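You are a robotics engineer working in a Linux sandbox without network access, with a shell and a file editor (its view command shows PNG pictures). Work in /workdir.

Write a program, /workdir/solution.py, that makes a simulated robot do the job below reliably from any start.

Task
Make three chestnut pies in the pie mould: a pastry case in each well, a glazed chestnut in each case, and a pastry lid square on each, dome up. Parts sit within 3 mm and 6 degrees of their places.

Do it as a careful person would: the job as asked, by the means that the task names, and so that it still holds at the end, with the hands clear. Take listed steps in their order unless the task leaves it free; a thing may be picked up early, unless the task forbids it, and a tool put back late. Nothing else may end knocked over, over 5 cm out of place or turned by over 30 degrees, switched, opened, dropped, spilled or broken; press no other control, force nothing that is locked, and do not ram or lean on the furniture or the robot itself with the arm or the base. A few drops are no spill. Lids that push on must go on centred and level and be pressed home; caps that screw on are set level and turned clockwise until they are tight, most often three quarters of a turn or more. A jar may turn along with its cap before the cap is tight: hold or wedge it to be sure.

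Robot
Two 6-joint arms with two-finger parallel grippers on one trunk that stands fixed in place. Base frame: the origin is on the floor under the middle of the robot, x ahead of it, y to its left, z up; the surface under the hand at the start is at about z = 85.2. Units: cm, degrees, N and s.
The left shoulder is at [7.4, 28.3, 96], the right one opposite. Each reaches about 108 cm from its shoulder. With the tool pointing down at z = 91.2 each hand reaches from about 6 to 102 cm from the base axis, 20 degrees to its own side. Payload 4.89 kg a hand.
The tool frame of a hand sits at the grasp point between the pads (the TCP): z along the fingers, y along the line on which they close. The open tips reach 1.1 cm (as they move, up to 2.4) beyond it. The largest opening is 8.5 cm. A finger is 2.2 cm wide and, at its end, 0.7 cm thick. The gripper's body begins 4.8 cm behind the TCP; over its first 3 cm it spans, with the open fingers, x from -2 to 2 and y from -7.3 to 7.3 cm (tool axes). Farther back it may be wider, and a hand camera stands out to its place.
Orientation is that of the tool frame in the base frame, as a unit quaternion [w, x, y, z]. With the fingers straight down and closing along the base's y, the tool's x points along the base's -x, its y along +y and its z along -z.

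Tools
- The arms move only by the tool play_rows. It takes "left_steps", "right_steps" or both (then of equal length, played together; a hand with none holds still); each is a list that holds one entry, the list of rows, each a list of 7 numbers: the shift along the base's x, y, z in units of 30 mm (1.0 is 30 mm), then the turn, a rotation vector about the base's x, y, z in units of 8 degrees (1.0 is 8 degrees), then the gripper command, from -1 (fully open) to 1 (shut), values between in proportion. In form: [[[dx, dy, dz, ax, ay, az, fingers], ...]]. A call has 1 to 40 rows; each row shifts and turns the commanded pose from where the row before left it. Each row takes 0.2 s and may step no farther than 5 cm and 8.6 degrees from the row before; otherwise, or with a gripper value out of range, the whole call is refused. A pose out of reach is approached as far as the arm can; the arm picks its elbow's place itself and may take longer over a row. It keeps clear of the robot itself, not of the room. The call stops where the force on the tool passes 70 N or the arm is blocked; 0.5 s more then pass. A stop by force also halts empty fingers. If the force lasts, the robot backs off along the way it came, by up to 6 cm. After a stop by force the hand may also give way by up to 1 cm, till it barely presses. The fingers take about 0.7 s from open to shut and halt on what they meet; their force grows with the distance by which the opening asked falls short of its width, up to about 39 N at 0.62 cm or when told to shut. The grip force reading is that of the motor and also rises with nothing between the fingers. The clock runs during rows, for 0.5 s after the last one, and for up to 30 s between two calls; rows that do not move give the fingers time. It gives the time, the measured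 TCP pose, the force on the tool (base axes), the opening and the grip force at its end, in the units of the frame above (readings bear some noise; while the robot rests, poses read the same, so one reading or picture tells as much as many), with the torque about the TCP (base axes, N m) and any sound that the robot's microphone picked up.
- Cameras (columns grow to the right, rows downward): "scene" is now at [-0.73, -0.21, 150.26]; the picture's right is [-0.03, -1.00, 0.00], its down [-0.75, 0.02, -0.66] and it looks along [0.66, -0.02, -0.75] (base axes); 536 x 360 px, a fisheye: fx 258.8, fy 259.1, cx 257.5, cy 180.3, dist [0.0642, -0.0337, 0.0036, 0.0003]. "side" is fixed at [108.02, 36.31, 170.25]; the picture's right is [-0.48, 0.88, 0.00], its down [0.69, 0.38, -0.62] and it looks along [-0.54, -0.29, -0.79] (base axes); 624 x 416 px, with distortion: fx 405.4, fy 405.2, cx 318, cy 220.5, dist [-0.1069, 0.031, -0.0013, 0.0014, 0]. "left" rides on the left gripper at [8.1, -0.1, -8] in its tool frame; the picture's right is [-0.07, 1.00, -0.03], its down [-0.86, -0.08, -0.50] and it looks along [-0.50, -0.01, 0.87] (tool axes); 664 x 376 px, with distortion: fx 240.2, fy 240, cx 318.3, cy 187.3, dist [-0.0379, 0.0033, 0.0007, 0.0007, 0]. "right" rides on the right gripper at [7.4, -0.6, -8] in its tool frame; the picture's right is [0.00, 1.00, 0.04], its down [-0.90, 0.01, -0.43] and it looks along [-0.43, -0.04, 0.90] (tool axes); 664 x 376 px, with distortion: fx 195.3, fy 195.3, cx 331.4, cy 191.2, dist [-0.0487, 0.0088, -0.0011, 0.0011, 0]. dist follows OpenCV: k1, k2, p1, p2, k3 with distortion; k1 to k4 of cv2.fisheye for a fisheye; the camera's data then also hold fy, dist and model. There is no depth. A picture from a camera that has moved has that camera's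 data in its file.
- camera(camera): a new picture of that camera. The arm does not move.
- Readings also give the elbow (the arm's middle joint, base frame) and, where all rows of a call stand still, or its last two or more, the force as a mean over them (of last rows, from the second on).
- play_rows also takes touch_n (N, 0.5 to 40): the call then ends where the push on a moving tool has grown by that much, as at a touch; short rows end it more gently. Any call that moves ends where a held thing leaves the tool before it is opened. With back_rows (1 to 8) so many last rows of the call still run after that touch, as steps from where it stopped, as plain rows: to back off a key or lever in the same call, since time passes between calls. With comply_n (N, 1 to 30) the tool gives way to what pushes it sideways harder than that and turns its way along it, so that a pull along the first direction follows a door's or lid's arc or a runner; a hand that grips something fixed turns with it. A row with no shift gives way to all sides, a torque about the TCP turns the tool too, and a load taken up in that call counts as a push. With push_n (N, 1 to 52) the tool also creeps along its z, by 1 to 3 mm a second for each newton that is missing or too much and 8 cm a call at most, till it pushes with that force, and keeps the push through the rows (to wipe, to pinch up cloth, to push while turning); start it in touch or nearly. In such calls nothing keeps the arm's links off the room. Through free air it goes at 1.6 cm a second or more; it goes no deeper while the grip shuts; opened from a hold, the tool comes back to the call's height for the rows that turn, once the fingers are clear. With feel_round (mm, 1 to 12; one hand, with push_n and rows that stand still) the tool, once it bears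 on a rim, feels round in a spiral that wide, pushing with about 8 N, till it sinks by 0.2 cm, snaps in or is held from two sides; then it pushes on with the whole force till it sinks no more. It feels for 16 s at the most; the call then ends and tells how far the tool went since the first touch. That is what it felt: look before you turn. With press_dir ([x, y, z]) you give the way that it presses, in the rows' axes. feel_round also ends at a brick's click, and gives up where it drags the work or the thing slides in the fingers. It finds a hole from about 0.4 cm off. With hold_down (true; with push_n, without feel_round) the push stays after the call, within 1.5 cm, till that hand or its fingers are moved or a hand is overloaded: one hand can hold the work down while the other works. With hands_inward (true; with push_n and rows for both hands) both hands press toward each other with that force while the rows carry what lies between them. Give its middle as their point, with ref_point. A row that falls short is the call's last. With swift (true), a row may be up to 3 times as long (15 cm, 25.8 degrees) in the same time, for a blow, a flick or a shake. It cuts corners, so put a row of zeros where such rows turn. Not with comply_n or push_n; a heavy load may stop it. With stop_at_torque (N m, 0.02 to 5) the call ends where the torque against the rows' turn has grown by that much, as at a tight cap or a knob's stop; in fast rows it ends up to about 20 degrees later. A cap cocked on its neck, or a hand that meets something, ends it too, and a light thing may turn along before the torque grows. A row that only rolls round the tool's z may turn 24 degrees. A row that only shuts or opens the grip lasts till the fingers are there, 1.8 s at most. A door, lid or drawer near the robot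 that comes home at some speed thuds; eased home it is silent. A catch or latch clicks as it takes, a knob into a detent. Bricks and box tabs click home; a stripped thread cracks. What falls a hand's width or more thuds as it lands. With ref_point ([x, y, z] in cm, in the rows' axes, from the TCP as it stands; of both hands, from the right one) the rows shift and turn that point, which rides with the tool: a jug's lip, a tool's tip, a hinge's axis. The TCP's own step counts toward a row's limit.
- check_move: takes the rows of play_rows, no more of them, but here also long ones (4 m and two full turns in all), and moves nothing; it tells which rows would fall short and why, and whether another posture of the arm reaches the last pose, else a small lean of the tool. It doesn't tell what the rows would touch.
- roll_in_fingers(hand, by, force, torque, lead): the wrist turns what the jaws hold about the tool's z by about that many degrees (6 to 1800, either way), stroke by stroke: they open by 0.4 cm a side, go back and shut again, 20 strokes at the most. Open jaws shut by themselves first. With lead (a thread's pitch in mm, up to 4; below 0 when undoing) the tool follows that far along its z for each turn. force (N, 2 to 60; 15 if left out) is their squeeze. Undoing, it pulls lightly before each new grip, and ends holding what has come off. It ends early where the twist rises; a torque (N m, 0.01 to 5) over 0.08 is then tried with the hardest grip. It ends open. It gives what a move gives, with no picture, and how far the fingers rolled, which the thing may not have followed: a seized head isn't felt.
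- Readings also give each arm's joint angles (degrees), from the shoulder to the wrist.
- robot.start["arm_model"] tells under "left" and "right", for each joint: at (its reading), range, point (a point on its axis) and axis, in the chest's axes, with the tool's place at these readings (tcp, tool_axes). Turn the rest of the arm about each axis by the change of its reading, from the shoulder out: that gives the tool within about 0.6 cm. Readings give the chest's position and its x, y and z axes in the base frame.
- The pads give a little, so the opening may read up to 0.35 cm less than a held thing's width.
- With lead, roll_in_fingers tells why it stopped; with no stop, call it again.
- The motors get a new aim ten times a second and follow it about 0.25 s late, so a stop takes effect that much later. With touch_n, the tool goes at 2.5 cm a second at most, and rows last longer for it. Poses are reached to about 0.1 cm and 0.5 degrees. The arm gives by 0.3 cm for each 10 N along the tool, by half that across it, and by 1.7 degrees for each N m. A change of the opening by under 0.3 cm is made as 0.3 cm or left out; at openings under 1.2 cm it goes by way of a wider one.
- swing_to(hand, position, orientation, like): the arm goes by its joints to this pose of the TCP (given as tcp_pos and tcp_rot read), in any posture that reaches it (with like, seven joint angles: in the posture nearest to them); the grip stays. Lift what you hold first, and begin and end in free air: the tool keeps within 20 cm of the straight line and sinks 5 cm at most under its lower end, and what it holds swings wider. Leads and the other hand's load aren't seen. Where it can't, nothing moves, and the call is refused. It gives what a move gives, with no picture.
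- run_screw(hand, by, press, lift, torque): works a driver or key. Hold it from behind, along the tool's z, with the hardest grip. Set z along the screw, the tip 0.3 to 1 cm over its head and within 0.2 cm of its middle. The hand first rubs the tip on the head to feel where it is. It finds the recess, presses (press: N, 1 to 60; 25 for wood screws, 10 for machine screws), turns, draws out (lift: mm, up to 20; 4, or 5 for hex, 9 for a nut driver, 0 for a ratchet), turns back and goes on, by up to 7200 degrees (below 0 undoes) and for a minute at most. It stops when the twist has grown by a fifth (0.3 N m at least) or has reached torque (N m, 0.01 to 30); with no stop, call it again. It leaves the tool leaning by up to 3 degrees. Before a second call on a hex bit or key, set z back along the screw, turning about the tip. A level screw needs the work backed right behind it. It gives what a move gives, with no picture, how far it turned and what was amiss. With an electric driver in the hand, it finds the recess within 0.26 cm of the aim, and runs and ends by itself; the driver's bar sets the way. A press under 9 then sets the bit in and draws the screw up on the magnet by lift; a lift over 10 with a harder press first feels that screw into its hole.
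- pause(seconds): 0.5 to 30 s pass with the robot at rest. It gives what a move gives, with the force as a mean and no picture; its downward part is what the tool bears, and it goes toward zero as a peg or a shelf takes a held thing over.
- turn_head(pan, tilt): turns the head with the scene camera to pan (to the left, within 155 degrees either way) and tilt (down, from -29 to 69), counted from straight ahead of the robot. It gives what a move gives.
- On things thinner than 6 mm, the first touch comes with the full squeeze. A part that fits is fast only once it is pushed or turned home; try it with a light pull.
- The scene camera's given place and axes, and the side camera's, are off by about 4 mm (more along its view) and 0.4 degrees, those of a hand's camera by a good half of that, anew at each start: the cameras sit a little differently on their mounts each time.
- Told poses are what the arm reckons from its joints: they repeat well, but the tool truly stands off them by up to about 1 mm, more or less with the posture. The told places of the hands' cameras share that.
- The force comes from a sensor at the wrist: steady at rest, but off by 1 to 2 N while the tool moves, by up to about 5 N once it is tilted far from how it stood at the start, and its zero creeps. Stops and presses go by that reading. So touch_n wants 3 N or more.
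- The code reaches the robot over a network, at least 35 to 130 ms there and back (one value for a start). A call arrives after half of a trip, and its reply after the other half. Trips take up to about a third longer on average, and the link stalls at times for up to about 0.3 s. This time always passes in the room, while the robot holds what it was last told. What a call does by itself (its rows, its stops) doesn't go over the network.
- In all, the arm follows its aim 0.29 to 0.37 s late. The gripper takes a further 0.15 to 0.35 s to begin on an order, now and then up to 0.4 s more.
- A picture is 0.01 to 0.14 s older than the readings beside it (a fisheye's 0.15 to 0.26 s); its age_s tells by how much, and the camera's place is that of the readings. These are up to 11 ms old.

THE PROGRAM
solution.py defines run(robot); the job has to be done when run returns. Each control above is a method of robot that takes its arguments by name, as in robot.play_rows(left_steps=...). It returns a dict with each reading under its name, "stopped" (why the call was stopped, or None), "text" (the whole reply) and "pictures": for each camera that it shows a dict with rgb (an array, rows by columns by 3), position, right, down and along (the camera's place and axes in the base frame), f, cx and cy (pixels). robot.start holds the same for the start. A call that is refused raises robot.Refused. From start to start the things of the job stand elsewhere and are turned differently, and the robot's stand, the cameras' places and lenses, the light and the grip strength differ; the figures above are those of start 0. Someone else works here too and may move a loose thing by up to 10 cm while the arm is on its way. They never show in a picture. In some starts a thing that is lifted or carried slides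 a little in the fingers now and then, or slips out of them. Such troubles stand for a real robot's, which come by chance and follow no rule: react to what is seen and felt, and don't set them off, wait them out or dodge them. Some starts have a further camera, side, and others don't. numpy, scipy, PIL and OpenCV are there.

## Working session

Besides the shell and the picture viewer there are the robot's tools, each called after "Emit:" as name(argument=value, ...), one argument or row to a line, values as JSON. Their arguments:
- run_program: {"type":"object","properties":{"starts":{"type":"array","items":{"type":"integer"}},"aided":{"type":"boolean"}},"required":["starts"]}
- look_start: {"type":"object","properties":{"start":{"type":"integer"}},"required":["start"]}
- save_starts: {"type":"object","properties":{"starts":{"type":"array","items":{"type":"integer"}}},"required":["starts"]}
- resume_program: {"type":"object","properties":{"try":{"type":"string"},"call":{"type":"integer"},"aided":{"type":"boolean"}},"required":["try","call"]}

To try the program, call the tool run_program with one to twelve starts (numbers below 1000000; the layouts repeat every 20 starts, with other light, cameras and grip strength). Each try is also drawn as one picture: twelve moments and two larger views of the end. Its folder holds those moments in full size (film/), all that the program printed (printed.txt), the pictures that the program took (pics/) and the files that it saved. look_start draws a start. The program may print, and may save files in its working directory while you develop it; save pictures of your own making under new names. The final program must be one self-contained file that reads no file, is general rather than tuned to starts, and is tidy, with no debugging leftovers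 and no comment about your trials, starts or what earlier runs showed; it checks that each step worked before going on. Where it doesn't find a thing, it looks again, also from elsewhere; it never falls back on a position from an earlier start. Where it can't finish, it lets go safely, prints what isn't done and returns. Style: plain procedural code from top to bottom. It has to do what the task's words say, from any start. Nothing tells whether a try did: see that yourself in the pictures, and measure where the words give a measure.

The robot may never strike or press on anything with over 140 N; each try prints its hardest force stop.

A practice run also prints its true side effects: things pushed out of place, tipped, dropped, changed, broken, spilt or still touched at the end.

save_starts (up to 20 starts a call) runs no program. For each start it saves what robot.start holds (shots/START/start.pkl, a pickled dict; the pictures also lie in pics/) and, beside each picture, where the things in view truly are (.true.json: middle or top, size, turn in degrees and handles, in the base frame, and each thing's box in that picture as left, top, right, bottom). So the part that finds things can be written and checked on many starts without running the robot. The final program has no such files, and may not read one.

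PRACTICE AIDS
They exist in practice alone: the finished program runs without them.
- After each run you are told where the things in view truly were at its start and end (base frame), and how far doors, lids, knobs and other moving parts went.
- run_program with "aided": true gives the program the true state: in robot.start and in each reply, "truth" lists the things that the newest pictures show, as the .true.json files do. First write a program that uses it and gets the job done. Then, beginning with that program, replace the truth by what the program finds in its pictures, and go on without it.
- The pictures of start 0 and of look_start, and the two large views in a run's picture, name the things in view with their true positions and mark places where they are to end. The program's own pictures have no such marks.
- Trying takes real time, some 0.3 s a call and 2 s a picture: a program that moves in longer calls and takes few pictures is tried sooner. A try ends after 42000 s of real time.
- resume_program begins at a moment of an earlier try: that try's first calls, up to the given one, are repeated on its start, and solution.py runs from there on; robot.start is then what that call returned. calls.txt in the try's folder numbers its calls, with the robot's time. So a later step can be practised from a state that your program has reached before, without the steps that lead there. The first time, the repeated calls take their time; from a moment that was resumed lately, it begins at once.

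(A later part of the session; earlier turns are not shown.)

```bash
cd /workdir/dev && python -c "import main" && wc -l main.py && sed -n 1,420p main.py
```

```text
1181 main.py
"""Make three chestnut pies in the pie mould: the cases, then the chestnuts, then the lids.

Poses are 4 x 4 matrices in the base frame (cm, degrees); a thing's origin is the middle of its
underside. Things are spotted by colour and measured by fitting their shape to the picture's edges.
"""
from itertools import product
from types import SimpleNamespace as Record

import cv2
import numpy as np
from numpy.linalg import inv, norm
from scipy.ndimage import binary_propagation, convolve1d
from scipy.spatial.transform import Rotation


# ---------------------------------------------------------------- geometry

def frame(shift=(0, 0, 0), turn=(0, 0, 0)):
    pose = np.eye(4)
    pose[:3, :3] = Rotation.from_rotvec(turn, degrees=True).as_matrix()
    pose[:3, 3] = shift
    return pose


def spin(yaw):
    return frame(turn=(0, 0, yaw))


def raised(pose, by):
    return frame((0, 0, by)) @ pose


def turn_of(pose):
    return Rotation.from_matrix(pose[:3, :3]).as_rotvec(degrees=True)


def yaw_of(pose):
    return np.degrees(np.arctan2(pose[1, 0] - pose[0, 1], pose[0, 0] + pose[1, 1]))


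def tilt_of(pose):
    return np.degrees(np.arccos(np.clip(pose[2, 2], -1, 1)))


def levelled(pose):
    return frame(pose[:3, 3]) @ spin(yaw_of(pose))


def apart(a, b):
    """Distance between two poses as seen from above."""
    return norm(a[:2, 3] - b[:2, 3])


def wrap(angle, period=360):
    return (angle + period / 2) % period - period / 2


def placed(pose, points):
    return np.asarray(points, float) @ pose[:3, :3].T + pose[:3, 3]


def moved(pose, shape):
    return [(placed(pose, points), tint) for points, tint in shape]


def ring(half_x, half_y, corner, z):
    """Points round a level rectangle with rounded corners."""
    angle = np.radians(np.arange(4)[:, None] * 90 + np.linspace(0, 90, 7))
    x = np.array([[1], [-1], [-1], [1]]) * (half_x - corner) + corner * np.cos(angle)
    y = np.array([[1], [1], [-1], [-1]]) * (half_y - corner) + corner * np.sin(angle)
    return np.c_[x.ravel(), y.ravel(), np.full(x.size, z)]


def squares(*levels):
    """A body of rounded squares, each given as half width, corner radius and height."""
    return np.vstack([ring(half, half, corner, z) for half, corner, z in levels])


SLICES = -1.39, -1.27, -.96, -.52, .01, .59, 1.09, 1.41


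def skin(places, angles):
    """Points on a chestnut, at these places along y (toward its tip) and at these angles round y."""
    angle, y = np.meshgrid(np.radians(angles), places)
    half = np.interp(y, SLICES, (.56, 1, 1.35, 1.5, 1.45, 1.18, .79, .33))
    points = np.dstack([half * np.cos(angle), y, .83 * half * np.sin(angle)])
    return np.maximum(placed(frame((0, 0, .82), (0, 9, 0)), points), (-np.inf, -np.inf, 0))


# ---------------------------------------------------------------- the things and the robot

# A shape is a list of convex bodies, each with the tint that sets it off from what is around it.
# The first is the thing's outline, the others are marks within it.
DARK, WARM, RED, PALE, ANY = range(5)
WELL_PITCH, MOULD_TOP, CASE_HEIGHT = 8.2, 2.2, 2.9
RIM = (2.79, .84, 2.4), (2.8, .84, 2.81), (2.71, .74, CASE_HEIGHT)
MOUTH = squares((2.25, .64, CASE_HEIGHT)), DARK
SLIT = (.63, -.1, 1.8), (1.51, -.1, 1.62), (1.51, .1, 1.62), (.63, .1, 1.8)
SLITS = [(placed(spin(yaw), SLIT), DARK) for yaw in (45, 135, 225, 315)]
LID = squares((2.67, .9, 0), (2.82, .9, .32), (2.8, .8, .64), (1.45, .8, 1.42), (.65, .5, 1.78))
CROWN, CROWN_RADIUS = (-.08, -.29, 1.55), .91
SHAPES = {
    'mould': [(ring(12.47, 4.29, .8, MOULD_TOP), ANY)],
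    'well': [(squares((2.71, .81, MOULD_TOP)), DARK)],
    'dish': [(squares((6.9, 6.89, 1.7)), ANY)],
    'case': [(squares((2.04, .58, 0), *RIM), WARM), MOUTH],
    'seated case': [(squares((2.64, .6, 1.8), *RIM), PALE), MOUTH],
    'lid': [(LID, WARM), *SLITS],
    'seated lid': [(LID, PALE), *SLITS],
    'chestnut': [(np.vstack(skin(SLICES, range(0, 360, 15))), RED)],
}

# wide, shut: the openings for going round a part and for holding it.
# Heights on the part: waist, where it is widest; grip, of the fingertips.
# Heights over the counter: seat and carry, of its underside; floor, the lowest for the fingertips.
# patch: how clearly its colour must stand out; yaws: the turns from which fits set out.
PARTS = {
    'case': Record(width=5.6, wide=6.6, shut=5.0, waist=2.6, grip=1.9, seat=.4, carry=5, floor=2.3,
                   patch=.5, yaws=(0, 30, 60)),
    'chestnut': Record(width=2.9, wide=3.6, shut=2.65, waist=.8, grip=.6, seat=.8, carry=4.8, floor=2.75,
                       patch=.58, yaws=range(0, 360, 45)),
    'lid': Record(width=5.6, wide=6.6, shut=5.0, waist=.32, grip=.02, seat=3.3, carry=5.9, floor=3.38,
                  patch=.5, yaws=(0, 30, 60)),
}
GOOD, FAIR, TOLERANCE, UPRIGHT = .17, .23, .3, 25
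COUNTER_GUESS = 85.2

SIDE = {'left': 1, 'right': -1}
DOWN = np.diag([-1.0, 1, -1, 1])
OPEN, REACH, OUT_OF_REACH = 8.5, 81, 1000
QUARTERS = (0, 90, 180, 270)
LEANS = range(-25, 26, 5)


def body_of(kind, pose=np.eye(4)):
    return placed(pose, SHAPES[kind][0][0])


def tip(gap):
    """How far the fingertips reach beyond the TCP at this opening."""
    return np.sqrt(5.75 ** 2 - (gap / 2 - .55) ** 2) - 3.27


def fingertips(tool, gap):
    return placed(tool, [(x, side * (gap / 2 + y), tip(gap))
                         for side in (-1, 1) for x in (-1.1, 0, 1.1) for y in (0, .7)])


def posture(hand, tool):
    """The arm's stretch, the wrist's twist and height, and the direction in which the arm points."""
    wrist = tool[:3, 3] - 24.2 * tool[:3, 2] - (6, 42 * SIDE[hand], 96)
    heading = np.arctan2(wrist[1], wrist[0]) + SIDE[hand] * np.arcsin(min(1, 13.4 / norm(wrist[:2])))
    outward = np.array([np.cos(heading), np.sin(heading), 0])
    link = np.cross(tool[:3, 2], (-outward[1], outward[0], 0))
    wrist -= 10 * link / norm(link)
    return Record(stretch=np.hypot(wrist @ outward, wrist[2]), height=wrist[2], outward=outward,
                  twist=abs(wrap(yaw_of(tool @ DOWN) - np.degrees(heading))))


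def effort(hand, tool):
    arm = posture(hand, raised(tool, 3.5))
    barred = arm.stretch > REACH or arm.twist > 140 or arm.height < 6 or abs(yaw_of(tool @ DOWN)) > 165
    return OUT_OF_REACH * barred + .3 * max(0, arm.stretch - 72, 22 - arm.stretch) + arm.twist / 100


# ---------------------------------------------------------------- pictures

def project(shot, points):
    seen = placed(inv(shot.eye), points)
    x, y = (seen[..., axis] / np.maximum(seen[..., 2], 1e-3) for axis in (0, 1))
    lens, k, r2 = shot.lens, shot.lens['dist'], x * x + y * y
    if lens.get('model') == 'fisheye':
        r = np.sqrt(r2) + 1e-9
        gain = np.arctan(r) * np.polyval([*k[3::-1], 1], np.arctan(r) ** 2) / r
        u, v = x * gain, y * gain
    else:
        gain = np.polyval([k[4], k[1], k[0], 1], np.minimum(r2, 6))
        u = x * gain + (r2 < 6) * (2 * k[2] * x * y + k[3] * (r2 + 2 * x * x))
        v = y * gain + (r2 < 6) * (2 * k[3] * x * y + k[2] * (r2 + 2 * y * y))
    return np.stack([lens['f'] * u + lens['cx'], lens['fy'] * v + lens['cy']], -1).astype(np.float32)


def sample(image, pixels):
    return cv2.remap(image, pixels.astype(np.float32), None, cv2.INTER_LINEAR)


def hide(shot, points):
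    """Leave what lies behind this convex body out of all measurements."""
    pixels = np.clip(project(shot, points), -3000, 3000).round().astype(np.int32)
    cv2.fillConvexPoly(shot.free, cv2.convexHull(pixels), 0)


def without(shot, bodies):
    """A copy of the shot with these bodies, and a little around them, hidden."""
    view = Record(**{**vars(shot), 'free': shot.free.copy()})
    for body in bodies:
        hide(view, body + .08 * (body - body.mean(0)))
    return view


def hide_gripper(shot, tool, gap):
    pad = 1.25, [(-.12, .12), (.85, .12), (1.55, -.6), (1.55, -4.4), (-.12, -4.4)]
    links = 2.1, [(.3, -3.8), (2.4, -3.6), (4, -6), (3, -9), (-2.5, -9)]
    for side in (-1, 1):
        for half, corners in (pad, links):
            hide(shot, placed(tool, [(x, side * (gap / 2 + y), tip(gap) + z)
                                     for x in (-half, half) for y, z in corners]))
    hide(shot, placed(tool, np.vstack([ring(2.2, 5, 1, -4.8), ring(3.9, 4.5, 3, -7.8)])))


def develop(picture):
    """A map for each tint, counted from the bright counter's colour."""
    eye = np.eye(4)
    eye[:3] = np.transpose([picture[key] for key in ('right', 'down', 'along', 'position')])
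    rgb = cv2.GaussianBlur(np.asarray(picture['rgb'], np.float32), (0, 0), .6)
    maps = np.log(rgb + 12) @ np.float32([[-1, -1, -1], [3, 0, -3], [3, -4, 1], [3.2, .2, -2.8]]).T / 3
    unclipped = maps[rgb.max(2) < 245]
    maps -= np.median(unclipped[unclipped[:, DARK] <= np.percentile(unclipped[:, DARK], 30)], 0)
    return Record(eye=eye, lens=picture, rgb=rgb, maps=cv2.split(maps), free=np.ones(rgb.shape[:2], np.float32))


# ---------------------------------------------------------------- measuring

WIDE = (1, .8, .6, .45, .3, .22, .16, .16)
NARROW = WIDE[3:]


def edges(shot, body, tint, window):
    """For points round the body's outline, find the picture's edge within window cm across it."""
    rim = cv2.convexHull(project(shot, body), returnPoints=False)[:, 0]
    loop = body[np.r_[rim, rim[0]]]
    run = np.r_[0, np.cumsum(norm(np.diff(project(shot, loop), axis=0), axis=1))]
    length = norm(np.diff(loop, axis=0), axis=1).sum()
    stations = np.linspace(0, run[-1], int(np.clip(6 * length, 4, 30 + 1.8 * length)), endpoint=False)
    points = np.transpose([np.interp(stations, run, column) for column in loop.T])
    pixels = project(shot, points)
    along = np.roll(pixels, -1, 0) - np.roll(pixels, 1, 0)
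    normal = along[:, ::-1] * (1, -1) / (norm(along, axis=1)[:, None] + 1e-9)
    normal *= np.sign(np.sum(normal * (pixels - pixels.mean(0))))
    slope = np.sum((project(shot, points[:, None] + .05 * np.eye(3)) - pixels[:, None]) * normal[:, None], 2) / .05

    span = np.clip(window * norm(slope, axis=1), 1.6, 24)
    steps = np.arange(-int(2 * span.max()) - 4, int(2 * span.max()) + 5) / 2
    lines = pixels[:, None] + steps[:, None] * normal[:, None]
    free = sample(shot.free, lines) > .99
    colour, tinted = (convolve1d(sample(image, lines), (.25, .5, .25), 0, mode='wrap')
                      for image in (shot.rgb, shot.maps[DARK if tint == ANY else tint]))
    drop = (tinted[:, 1:-5] - tinted[:, 5:-1]) * (free[:, 1:-5] & free[:, 5:-1]) / .08
    if tint == ANY:
        drop = abs(drop)

    # The tint tells which edge is meant; the plain colours, which blur evenly, tell where it lies.
    change = colour[:, :-4] - colour[:, 4:]
    steep = norm(change - .85 * (tint in (WARM, RED, PALE)) * change.mean(2, keepdims=True), axis=2)
    before, here, after, steps = steep[:, :-2], steep[:, 1:-1], steep[:, 2:], steps[3:-3]
    offside = (steps / span[:, None]) ** 2
    merit = np.sqrt(np.clip(drop, 0, 4)) * (here >= before) * (here > after) * (1 - offside / 1.5) * (offside < 1)
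    pick = np.arange(len(points)), merit.argmax(1)
    miss = steps[pick[1]] + np.clip((after - before)[pick] / (4 * (2 * here - before - after)[pick] + 1e-9), -.25, .25)
    weight = np.clip(1.5 * drop[pick] - .3, 0, 1) * (merit[pick] > 0) * np.clip(1 - (miss / span) ** 2, 0, 1) ** 2
    return Record(points=points, slope=slope, miss=miss, weight=weight, seen=free[:, free.shape[1] // 2 + 3])


def faces(shot, mark):
    """Whether a flat mark is turned toward the camera."""
    normal = np.cross(mark[len(mark) // 4] - mark[0], mark[len(mark) // 2] - mark[0])
    view = shot.eye[:3, 3] - mark.mean(0)
    return normal @ view > .4 * norm(normal) * norm(view)


def fit(shots, shape, guess, slack, windows=WIDE):
    """Move the shape from the guess onto the edges in the shots.

    slack tells how far it is likely to shift along and turn about its own axes; six more numbers
    let the camera shift and turn on its mount as well. outer and inner are the shares of the
    outline and of the marks that found an edge, seen is the share of the outline in view.
    """
    slack = np.asarray(slack) + 1e-4
    change, pose, eyes = np.zeros(len(slack)), guess, [shot.eye for shot in shots]
    for window in windows:
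        stiffness, pull = np.diag(slack ** -2), -change / slack ** 2
        tally = np.zeros((len(shape), 3))
        for shot in shots:
            movers = [(1, pose), (-1, shot.eye)][:len(slack) // 6]
            for index, (body, tint) in enumerate(moved(pose, shape)):
                if tint == DARK and not faces(shot, body):
                    continue
                edge = edges(shot, body, tint, window)
                effect = np.hstack([sign * lever @ mover[:3, :3] for sign, mover in movers for lever in
                                    (edge.slope, np.radians(np.cross(edge.points - mover[:3, 3], edge.slope)))])
                weight = edge.weight / (12 * window) ** 2
                stiffness += effect.T @ (effect * weight[:, None])
                pull += effect.T @ (edge.miss * weight)
                tally[index] += edge.weight[edge.seen].sum(), edge.seen.sum(), len(edge.seen)
        change += np.linalg.solve(stiffness, pull)
        pose = guess @ frame(change[:3], change[3:6])
        mount = frame(change[6:9], change[9:]) if len(slack) > 6 else np.eye(4)
        for shot, eye in zip(shots, eyes):
            shot.eye = eye @ mount
    outline, marks = tally[0], tally[1:].sum(0)
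    outer = outline[0] / max(1, outline[1])
    inner = marks[0] / marks[1] if marks[1] else outer * (marks[2] == 0)
    return Record(pose=pose, mount=mount, outer=outer, inner=inner, seen=outline[1] / outline[2])


def quality(found):
    return found.outer + found.inner


def sure(found):
    return found.outer > .45 and found.inner > .6 and found.seen > .6


def grain(shot, chestnut):
    """How clearly the stripes run toward the tip, if a chestnut lies so; its outline hardly tells."""
    points = placed(chestnut, skin(np.linspace(-.9, .9, 19), range(0, 181, 3)))
    outward, view = points - placed(chestnut, (0, -.3, .6)), shot.eye[:3, 3] - points
    pixels = project(shot, points)
    facing = np.sum(outward * view, 2) > .55 * norm(outward, axis=2) * norm(view, axis=2)
    stripes = np.sign(convolve1d(sample(shot.maps[DARK], pixels), (1, 1, -4, 1, 1)))
    stripes *= facing & (sample(shot.free, pixels) > .99)
    return np.sum(stripes.sum(0) ** 2 / np.maximum(1, abs(stripes).sum(0))) / max(1, abs(stripes).sum())


def best_fit(shot, kind, shape, guess, slack):
    """Fit a part whose turn is unknown."""
    return max((fit([shot], shape, guess @ spin(yaw), slack) for yaw in PARTS[kind].yaws),
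               key=lambda found: quality(found) + (2 * grain(shot, found.pose) if kind == 'chestnut' else 0))


# ---------------------------------------------------------------- spotting

CELL = .25


def top_view(shot, middle, radius, z):
    """The picture's maps laid out on the level plane at height z."""
    steps = np.arange(-radius, radius + CELL / 2, CELL)
    grid = np.stack(np.broadcast_arrays(middle[0] + steps, middle[1] + steps[:, None], z), -1)
    pixels = project(shot, grid)
    return grid, [sample(layer * shot.free, pixels) for layer in shot.maps]


def band_mean(image, inner, outer):
    steps = np.arange(-round(outer / CELL), round(outer / CELL) + 1) * CELL
    distance = np.hypot(steps, steps[:, None])
    kernel = ((distance >= inner) & (distance <= outer)).astype(np.float32)
    return cv2.filter2D(image, -1, kernel / kernel.sum())


def peaks(score, least, spacing, most):
    tops = np.argwhere((score >= cv2.dilate(score, np.ones((5, 5)))) & (score > least))
    found = []
    for cell in tops[np.argsort(-score[tuple(tops.T)])][:200]:
        if all(norm(cell - other) * CELL > spacing for other in found):
            found.append(tuple(cell))
    return found[:most]


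def patches(shot, kind, around, radius, z):
    """A level grid near a pose, and how clearly each cell is amid a patch of the part's colour and size."""
    grid, maps = top_view(shot, around[:2, 3], radius + 6, z)
    mask, width = np.clip((maps[SHAPES[kind][0][1]] - .09) / .08, 0, 1), PARTS[kind].width
    score = band_mean(mask, 0, .43 * width) - band_mean(mask, .62 * width, .88 * width)
    return grid, score * (norm(grid[..., :2] - around[:2, 3], axis=2) < radius)


def spot_parts(shot, kind, around, radius, slack):
    """Fit the part, right side up, to each of its patches near a pose; the best fit comes first."""
    part, shape, middle = PARTS[kind], SHAPES[kind], around[:3, 3]
    grid, score = patches(shot, kind, around, radius, middle[2] + body_of(kind)[:, 2].mean())
    found = [best_fit(shot, kind, shape, frame([*grid[cell][:2], middle[2]]), slack)
             for cell in peaks(score, part.patch, part.width / 2, 12)]
    return sorted(found, key=quality, reverse=True)


def hide_surroundings(shot, tint, known):
    """The shot without the known bodies and without stretches of the tint that run out of view."""
    view = without(shot, known)
    tinted = shot.maps[tint] * view.free > .1
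    border = cv2.erode(shot.free, np.ones((3, 3)), borderValue=0) == 0
    view.free[binary_propagation(border & tinted, mask=tinted)] = 0
    return view


def spot_stray(shots, kind, around, radius):
    """The middle of the clearest patch of the part's colour that the shots agree on, just above a pose."""
    best, middle = .25, None
    for rise in np.arange(.5, 5, .5):
        grids, scores = zip(*(patches(shot, kind, around, radius, around[2, 3] + rise) for shot in shots))
        score = np.mean(scores, 0) - .02 * abs(rise - 2)
        if score.max() > best:
            best, middle = score.max(), frame(grids[0].reshape(-1, 3)[score.argmax()])
    return middle


def spot_mould(shot, shape, around, radius, slack):
    """Find three dark or pastry-coloured wells in a row and fit the mould to them."""
    middle = around[:3, 3]
    grid, maps = top_view(shot, middle, radius + 13, middle[2] + MOULD_TOP)
    well = -1
    for layer in (maps[DARK], 2 * maps[WARM]):
        border = band_mean(layer, 3.3, 4)
        unevenness = np.sqrt(abs(band_mean(layer ** 2, 3.3, 4) - border ** 2))
        well = np.maximum(well, band_mean(layer, 0, 2.2) - border - unevenness)
    yaws, rows = np.arange(0, 180, 4), []
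    for yaw in yaws:
        shift = spin(yaw)[:2, 0] * WELL_PITCH / CELL
        rows.append(np.min([cv2.warpAffine(well, np.c_[np.eye(2), k * shift], well.shape) for k in (-1, 0, 1)], 0))
    rows = np.dstack(rows)
    found = [fit([shot], shape, frame([*grid[cell][:2], middle[2]]) @ spin(yaws[rows[cell].argmax()] + half), slack)
             for cell in peaks(rows.max(2), .05, 2, 4) for half in (0, 180)]
    return max((f for f in found if f.inner > .5 and quality(f) > 1.05), key=quality, default=None)


def spot_dish(shot, chestnut, counter):
    """The middle of the dish that this chestnut lies in, if it lies in one."""
    grid, maps = top_view(shot, chestnut[:3, 3], 14, counter + 1.7)
    score = band_mean(np.minimum(np.hypot(*np.gradient(maps[DARK])), .06), 6.7, 7.05)
    score[norm(grid[..., :2] - chestnut[:2, 3], axis=2) > 5.8] = 0
```

```bash
cd /workdir/dev && sed -n 420,800p main.py
```

```text
    score[norm(grid[..., :2] - chestnut[:2, 3], axis=2) > 5.8] = 0
    for cell in peaks(score, 0, 1, 3):
        found = fit([shot], SHAPES['dish'], frame([*grid[cell][:2], counter]), (1, 1, 0, 0, 0, 0), (.5, .4, .4))
        if found.outer > .5:
            return found.pose
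    return None


# ---------------------------------------------------------------- moving

def attempt(job, action, *arguments):
    """Carry out an action; if something goes wrong, say what and give None."""
    try:
        return action(job, *arguments)
    except (RuntimeError, job.robot.Refused) as trouble:
        print('trouble:', trouble)
        return None


def reading(job, name):
    return job.readings[f'{job.hand}_{name}']


def tool(job):
    pose = frame(reading(job, 'tcp_pos'))
    pose[:3, :3] = Rotation.from_quat(np.roll(reading(job, 'tcp_rot'), -1)).as_matrix()
    return pose


def counter(job):
    return job.counters.get(job.hand, job.mould[2, 3])


def split(pose):
    """A tool pose as position, yaw and lean; the arm moves along straight lines in these."""
    yaw = yaw_of(pose @ DOWN)
    return np.r_[pose[:3, 3], yaw, turn_of(pose @ DOWN @ spin(-yaw))]


def join(values):
    return frame(values[:3], values[4:]) @ spin(values[3]) @ DOWN


def play(job, steps, **options):
    """Play steps (shift and turn) with the working hand; gives the reason for a stop, or None."""
    rows = [[*map(float, step / np.repeat((3, 8), 3)), 1 - 2 * float(job.gap) / OPEN] for step in steps]
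    for first in range(0, len(rows), 40):
        reply = job.robot.play_rows(**{job.hand + '_steps': [rows[first:first + 40]]}, **options)
        job.readings.update(reply)
        if reply['stopped']:
            job.aim = tool(job)
            if 'left the tool' in reply['stopped']:
                job.left_at = frame(-2.5 * np.mean(steps, 0)[:3]) @ job.aim
            return reply['stopped']
    return None


def grip(job, gap):
    """Set the opening and wait until the fingers are at rest; on soft pastry they may spring back once."""
    job.gap, before = gap, np.inf
    for _ in range(10):
        stop = play(job, np.zeros((1, 6)))
        if not stop and abs(reading(job, 'finger_gap') - before) < .05:
            return
        before = reading(job, 'finger_gap')


def move(job, goal, pace=4, feel=False):
    """Ease to the goal at up to pace cm a row; with feel, a touch ends the move. Gives the distance left."""
    for _ in range(3):
        start, way = split(job.aim), split(goal) - split(job.aim)
        count = int(1 + 1.55 * max(norm(way[:3]) / pace, (abs(way[3]) + norm(way[4:])) / 8.2))
        path = [job.aim]
        for t in np.arange(1, count + 1) / count:
            pose = join(start + way * (3 * t ** 2 - 2 * t ** 3))
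            arm = posture(job.hand, pose)
            pose[:3, 3] -= 1.1 * max(0, arm.stretch - REACH) * arm.outward
            path.append(pose)
        steps = [np.r_[(b - a)[:3, 3], turn_of(b @ inv(a))] for a, b in zip(path, path[1:])]
        stop = play(job, steps, **({'touch_n': 4} if feel else {}))
        if stop and 'left the tool' not in stop:
            if not feel:
                raise RuntimeError(stop)
            break
        error = inv(path[-1]) @ tool(job)
        if not stop and norm(error[:3, 3]) < .4 and norm(turn_of(error)) < 2:
            job.aim = join(.7 * split(path[-1]) + .3 * split(tool(job)))
            break
        job.aim = tool(job)
    return norm((tool(job) - goal)[:3, 3])


def above(job, pose, height=8.5):
    """The pose, raised to this height over the counter if it is lower."""
    return raised(pose, max(0, counter(job) + height - pose[2, 3]))


def on_counter(job, pose):
    return frame([*pose[:2, 3], counter(job)]) @ spin(yaw_of(pose))


def travel(job, goal, gap=None):
    """Go to the goal by way of a height that is clear of everything, setting the opening up there."""
    if above(job, job.aim)[2, 3] > job.aim[2, 3] + .2:
        move(job, above(job, job.aim), pace=2)
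    job.gap = gap or job.gap
    move(job, above(job, goal))
    if goal[2, 3] < above(job, goal)[2, 3]:
        move(job, goal, pace=2)


def park(job):
    if not job.parked:
        move(job, above(job, job.aim, 20))
        travel(job, frame((40, 58 * SIDE[job.hand], counter(job) + 31)) @ DOWN, OPEN)
        job.parked = True


def use(job, hand):
    """Work with this hand from now on, the other one being out of the way."""
    if hand != job.hand:
        park(job)
        job.hand = hand
        job.aim, job.gap = tool(job), OPEN
    job.parked = False


# ---------------------------------------------------------------- planning

def seat(job, well, kind=None, follow=.5):
    """Where a part belongs; one that goes in or on a case follows that share of the case's offset."""
    place = np.array([WELL_PITCH * (well - 1), 0, PARTS[kind].seat if kind else 0])
    if kind in ('chestnut', 'lid'):
        place[:2] += follow * (job.wells[well]['case'][:2, 3] - place[:2])
    return job.mould @ frame(place)


def misfit(job, kind, well, pose):
    """How far a part is off the middle of its well or of its case; 6 degrees count as 0.3 cm."""
    turn = 0 if kind == 'chestnut' else abs(wrap(yaw_of(pose) - yaw_of(job.mould), 90))
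    return max(turn / 20, *(apart(pose, seat(job, well, kind, follow)) for follow in (0, 1)))


def open_wells(job, kind):
    return [well for well, content in enumerate(job.wells) if len(content) == list(PARTS).index(kind)]


def over_mould(job, pose):
    return (abs((inv(job.mould) @ pose)[:2, 3]) < (13, 4.8)).all()


def hand_on(height, gap, lean):
    """The tool in a thing's frame, with the fingertips at this height, leaning about their closing line."""
    height = max(height, 1.1 * np.sin(np.radians(abs(lean))))
    return frame((0, 0, height), (0, lean, 0)) @ frame((0, 0, tip(gap))) @ DOWN


def easiest(job, places, height, gap):
    """The tool on one of these places, leaning as little as the arm's reach allows."""
    hands = [(place @ hand_on(height, gap, lean), abs(lean)) for place in places for lean in LEANS]
    return min(hands, key=lambda hand: effort(job.hand, hand[0]) + hand[1])[0]


def in_mould(job):
    return [body_of(kind, job.mould @ pose) for content in job.wells for kind, pose in content.items()]


def obstacles(job, others):
    """The outlines and tops of these bodies, of the mould and of what is in it."""
    return [(cv2.convexHull(body[:, :2].astype(np.float32)), body[:, 2].max())
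            for body in [*others, body_of('mould', job.mould), *in_mould(job)]]


def crowding(hand, gap, outlines):
    """How deep the open fingers would reach into the obstacles, a margin included."""
    backs = placed(hand, [(x, side * (gap / 2 + y), tip(gap) - z)
                          for side in (-1, 1) for x in (-1.1, 0, 1.1) for y, z in ((.7, 0), (1.4, .7))]).tolist()
    return sum(max([0] + [cv2.pointPolygonTest(outline, (x, y), True) + .3 for x, y, z in backs if z < top])
               for outline, top in outlines)


def best_put(job, hand, kind, hold, wells):
    """Cost, well and quarter turn for setting a part down; from beside the mould the camera sees most."""
    return min((effort(hand, raised(seat(job, well), max(2, PARTS[kind].seat)) @ spin(yaw) @ hold)
                + (0 if yaw % 180 else 4) + .4 * rank, well, yaw)
               for rank, well in enumerate(wells) for yaw in QUARTERS)


def plan(job, hand, kind, pose, wells, others=()):
    """The easiest way for this hand to take the part to one of the wells, shunning grips that failed."""
    part, outlines, options = PARTS[kind], obstacles(job, others), []
    wells = sorted(wells, key=lambda well: -apart(seat(job, well), pose))
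    for lean in LEANS:
        hold = hand_on(part.grip, part.shut, lean)
        put, well, _ = best_put(job, hand, kind, hold, wells)
        for yaw in range(0, 360, 15) if kind == 'chestnut' else QUARTERS:
            take = pose @ spin(yaw) @ hold
            cost = put + effort(hand, take) + .8 * abs(lean) + 10 * abs(take[2, 1])
            cost += 25 * crowding(take, part.wide, outlines) + 12 * (kind == 'chestnut' and yaw % 180 != 90)
            cost += 15 * failures_of(job, take)
            options.append(Record(cost=cost, hand=hand, pose=pose, yaw=yaw, hold=hold, well=well))
    return min(options, key=lambda option: option.cost)


def failures_of(job, hand):
    return sum(apart(hand, failed) < 1.5 and abs(hand[:3, 1] @ failed[:3, 1]) > .93 for failed in job.failed_grips)


# ---------------------------------------------------------------- looking

def snap(job):
    shot = develop(job.robot.camera(camera=job.hand)['pictures'][job.hand])
    shot.eye = shot.eye @ job.mounts[job.hand]
    hide_gripper(shot, tool(job), reading(job, 'finger_gap'))
    return shot


def look(job, target, height, yaws=None, roll=0, slant=.27):
    """Take a picture from above the target, with the first of the yaws that needs the least lean."""
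    outward = posture(job.hand, levelled(target) @ DOWN).outward
    yaws = yaws or [np.degrees(np.arctan2(outward[1], outward[0])) + roll]
    views = [frame(target[:3, 3], lean * np.array([outward[1], -outward[0], 0])) @ spin(yaw)
             @ frame((8 - slant * height, 0, height - 8)) @ DOWN for lean in range(0, 44, 4) for yaw in yaws]
    view = next((view for view in views if effort(job.hand, view) < OUT_OF_REACH), views[-len(yaws)])
    travel(job, view, OPEN if job.taken_at is None else None)
    return snap(job)


def overviews(job):
    """Pictures of the whole workplace: from the head, then from one hand position after another."""
    park(job)
    yield develop(job.robot.camera(camera='scene')['pictures']['scene'])
    for x, y in ((40, 45), (70, 45), (70, 10), (40, 10), (40, -25), (70, -25)):
        use(job, 'left' if y > 0 else 'right')
        yield look(job, frame((x, y, counter(job))), 42)


def mould_shape(job, but=None):
    """The mould as it looks with what has been put into it."""
    shape = list(SHAPES['mould'])
    for well, content in enumerate(job.wells):
        if well == but:
            continue
        if 'lid' in content:
            (lid, _), *slits = moved(content['lid'], SHAPES['seated lid'])
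            shape += [(np.vstack([lid, placed(content['case'], SHAPES['seated case'][0][0])]), PALE), *slits]
        elif 'case' in content:
            shape += moved(content['case'], SHAPES['seated case'])
        else:
            shape += moved(inv(job.mould) @ seat(job, well), SHAPES['well'])
    return shape


def track_mould(job, shot, but=None):
    """Bring the mould's pose up to date; False if the shot doesn't show it where it was."""
    found = fit([shot], mould_shape(job, but), job.mould, (.3, .3, .1, 0, 0, .5), NARROW)
    there = quality(found) > 1.12 and apart(found.pose, job.mould) < .3
    if there:
        job.mould = raised(found.pose, (job.mould - found.pose)[2, 3])
    return there


def follow_mould(job):
    """Find the mould near where it was; gives the shot that shows it."""
    for height, roll in ((28, 0), (38, 0), (38, -60), (38, 60)):
        shot = look(job, job.mould, height, roll=roll)
        found = spot_mould(shot, mould_shape(job), job.mould, 14, (2, 2, job.hand not in job.counters, 0, 0, 10))
        if found:
            same_way = abs(wrap(yaw_of(found.pose) - yaw_of(job.mould))) < 90
            job.mould = found.pose @ spin(0 if same_way else 180)
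            return shot
    job.mould_seen = False
    raise RuntimeError('the mould is not where it was')


def find_mould(job):
    for shot in job.mould_search:
        found = spot_mould(shot, mould_shape(job), job.mould, 50, (2, 2, 1, 0, 0, 10))
        if found:
            job.mould, job.mould_seen = found.pose, True
            return


def calibrate(job):
    """Learn how the hand's camera sits from views of the mould, and the counter's height by a touch on it."""
    shots = [follow_mould(job)]
    shots += [look(job, job.mould, height, roll=roll) for height, roll in ((22, -80), (17, 0), (22, 80))]
    found = fit(shots, mould_shape(job), job.mould, (2, 2, 1, 0, 0, 10, .3, .3, .3, .25, .25, .25))
    if any(quality(fit([shot], mould_shape(job), found.pose, np.zeros(6), [.16])) < 1.05 for shot in shots):
        raise RuntimeError('the views of the mould do not agree')
    job.mould, gap = found.pose, 6.8
    astride = easiest(job, [seat(job, well) @ spin(yaw) for well in range(3) for yaw in QUARTERS], MOULD_TOP, gap)
    travel(job, raised(astride, 3), gap)
    move(job, raised(astride, .7), pace=.5, feel=True)
    left = move(job, raised(astride, -1.1), pace=.1, feel=True)
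    error = fingertips(tool(job), gap)[:, 2].min() - MOULD_TOP - job.mould[2, 3]
    if left < .25 or error > .8:
        raise RuntimeError('the fingers did not meet the mould where it was seen')
    job.mould = raised(job.mould, error)
    job.counters[job.hand] = job.mould[2, 3]
    job.mounts[job.hand] = job.mounts[job.hand] @ found.mount @ inv(shots[2].eye) @ raised(shots[2].eye, error)


def loose_slack(kind):
    return (2, 2, .5, 0, 0, 40) if kind == 'chestnut' else (2, 2, .8, 10, 10, 40)


def settled(pose):
    return levelled(pose) if tilt_of(pose) < 3 else pose


def loose_parts(job, kind, shot, around):
    """Name and pose of the upright parts in the shot that have yet to go into the mould."""
    near = [(name, settled(found.pose)) for name in list(PARTS)[list(PARTS).index(kind):]
            for found in spot_parts(shot, name, around, 14, loose_slack(name))
            if sure(found) and tilt_of(found.pose) < UPRIGHT]
    done = [job.mould @ content[kind] for content in job.wells if kind in content]
    return [(name, pose) for name, pose in near if all(apart(pose, other) > 2 for other in done)]


def neighbours(near, pose):
    return [body_of(name, other) for name, other in near if apart(other, pose) > 2]


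# ---------------------------------------------------------------- taking and placing

def holding(job):
    if reading(job, 'finger_force') < .5:
        grip(job, job.gap)
    return reading(job, 'finger_force') >= .5


def close_on(job, kind, hand):
    """Go down round the part and take hold of it."""
    part = PARTS[kind]
    grip(job, part.wide)
    if move(job, hand @ frame((0, 0, -1.7)), pace=.7, feel=True) > .35 or move(job, hand, pace=.25, feel=True) > .35:
        job.failed_grips.append(hand)
        raise RuntimeError(f'the fingers met something on the way to a {kind}')
    grip(job, part.shut)
    if kind == 'chestnut' and reading(job, 'finger_force') < 4:
        grip(job, part.shut - .3)
    if not holding(job):
        job.failed_grips.append(hand)
        let_go(job, kind)
        raise RuntimeError(f'the fingers found no {kind}')


def let_go(job, kind):
    grip(job, PARTS[kind].wide)
    job.taken_at = None
    move(job, job.aim @ frame((0, 0, -2.5)), pace=1)


def release_in_case(job):
    """Let the chestnut down with the little opening that the case's mouth leaves, else from over the rim."""
    grip(job, min(3.1, reading(job, 'finger_gap') + .25))
    grip(job, 2.7)
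    if holding(job):
        move(job, raised(job.aim, .7), pace=.3)
        let_go(job, 'chestnut')
    job.taken_at = None


def put_back(job, kind):
    """Set the held part down where it was taken, or on whatever it meets on the way down."""
    if job.taken_at is not None and holding(job):
        attempt(job, travel, above(job, job.taken_at, 10))
        move(job, raised(job.aim, (job.taken_at - job.aim)[2, 3]), pace=.3, feel=True)
        job.left_at = job.aim
        let_go(job, kind)
    job.taken_at = None


def draw_inward(job, chestnut, dish):
    """Shift a chestnut away from the dish's wall, with the fingers closing along the wall."""
    part, outward = PARTS['chestnut'], (chestnut - dish)[:3, 3] * (1, 1, 0) / apart(chestnut, dish)
    along = frame(chestnut[:3, 3] - .5 * outward) @ spin(np.degrees(np.arctan2(outward[1], outward[0])))
    hand = easiest(job, [along, along @ spin(180)], part.grip + .1, part.shut)
    if failures_of(job, hand) > 1:
        return False
```

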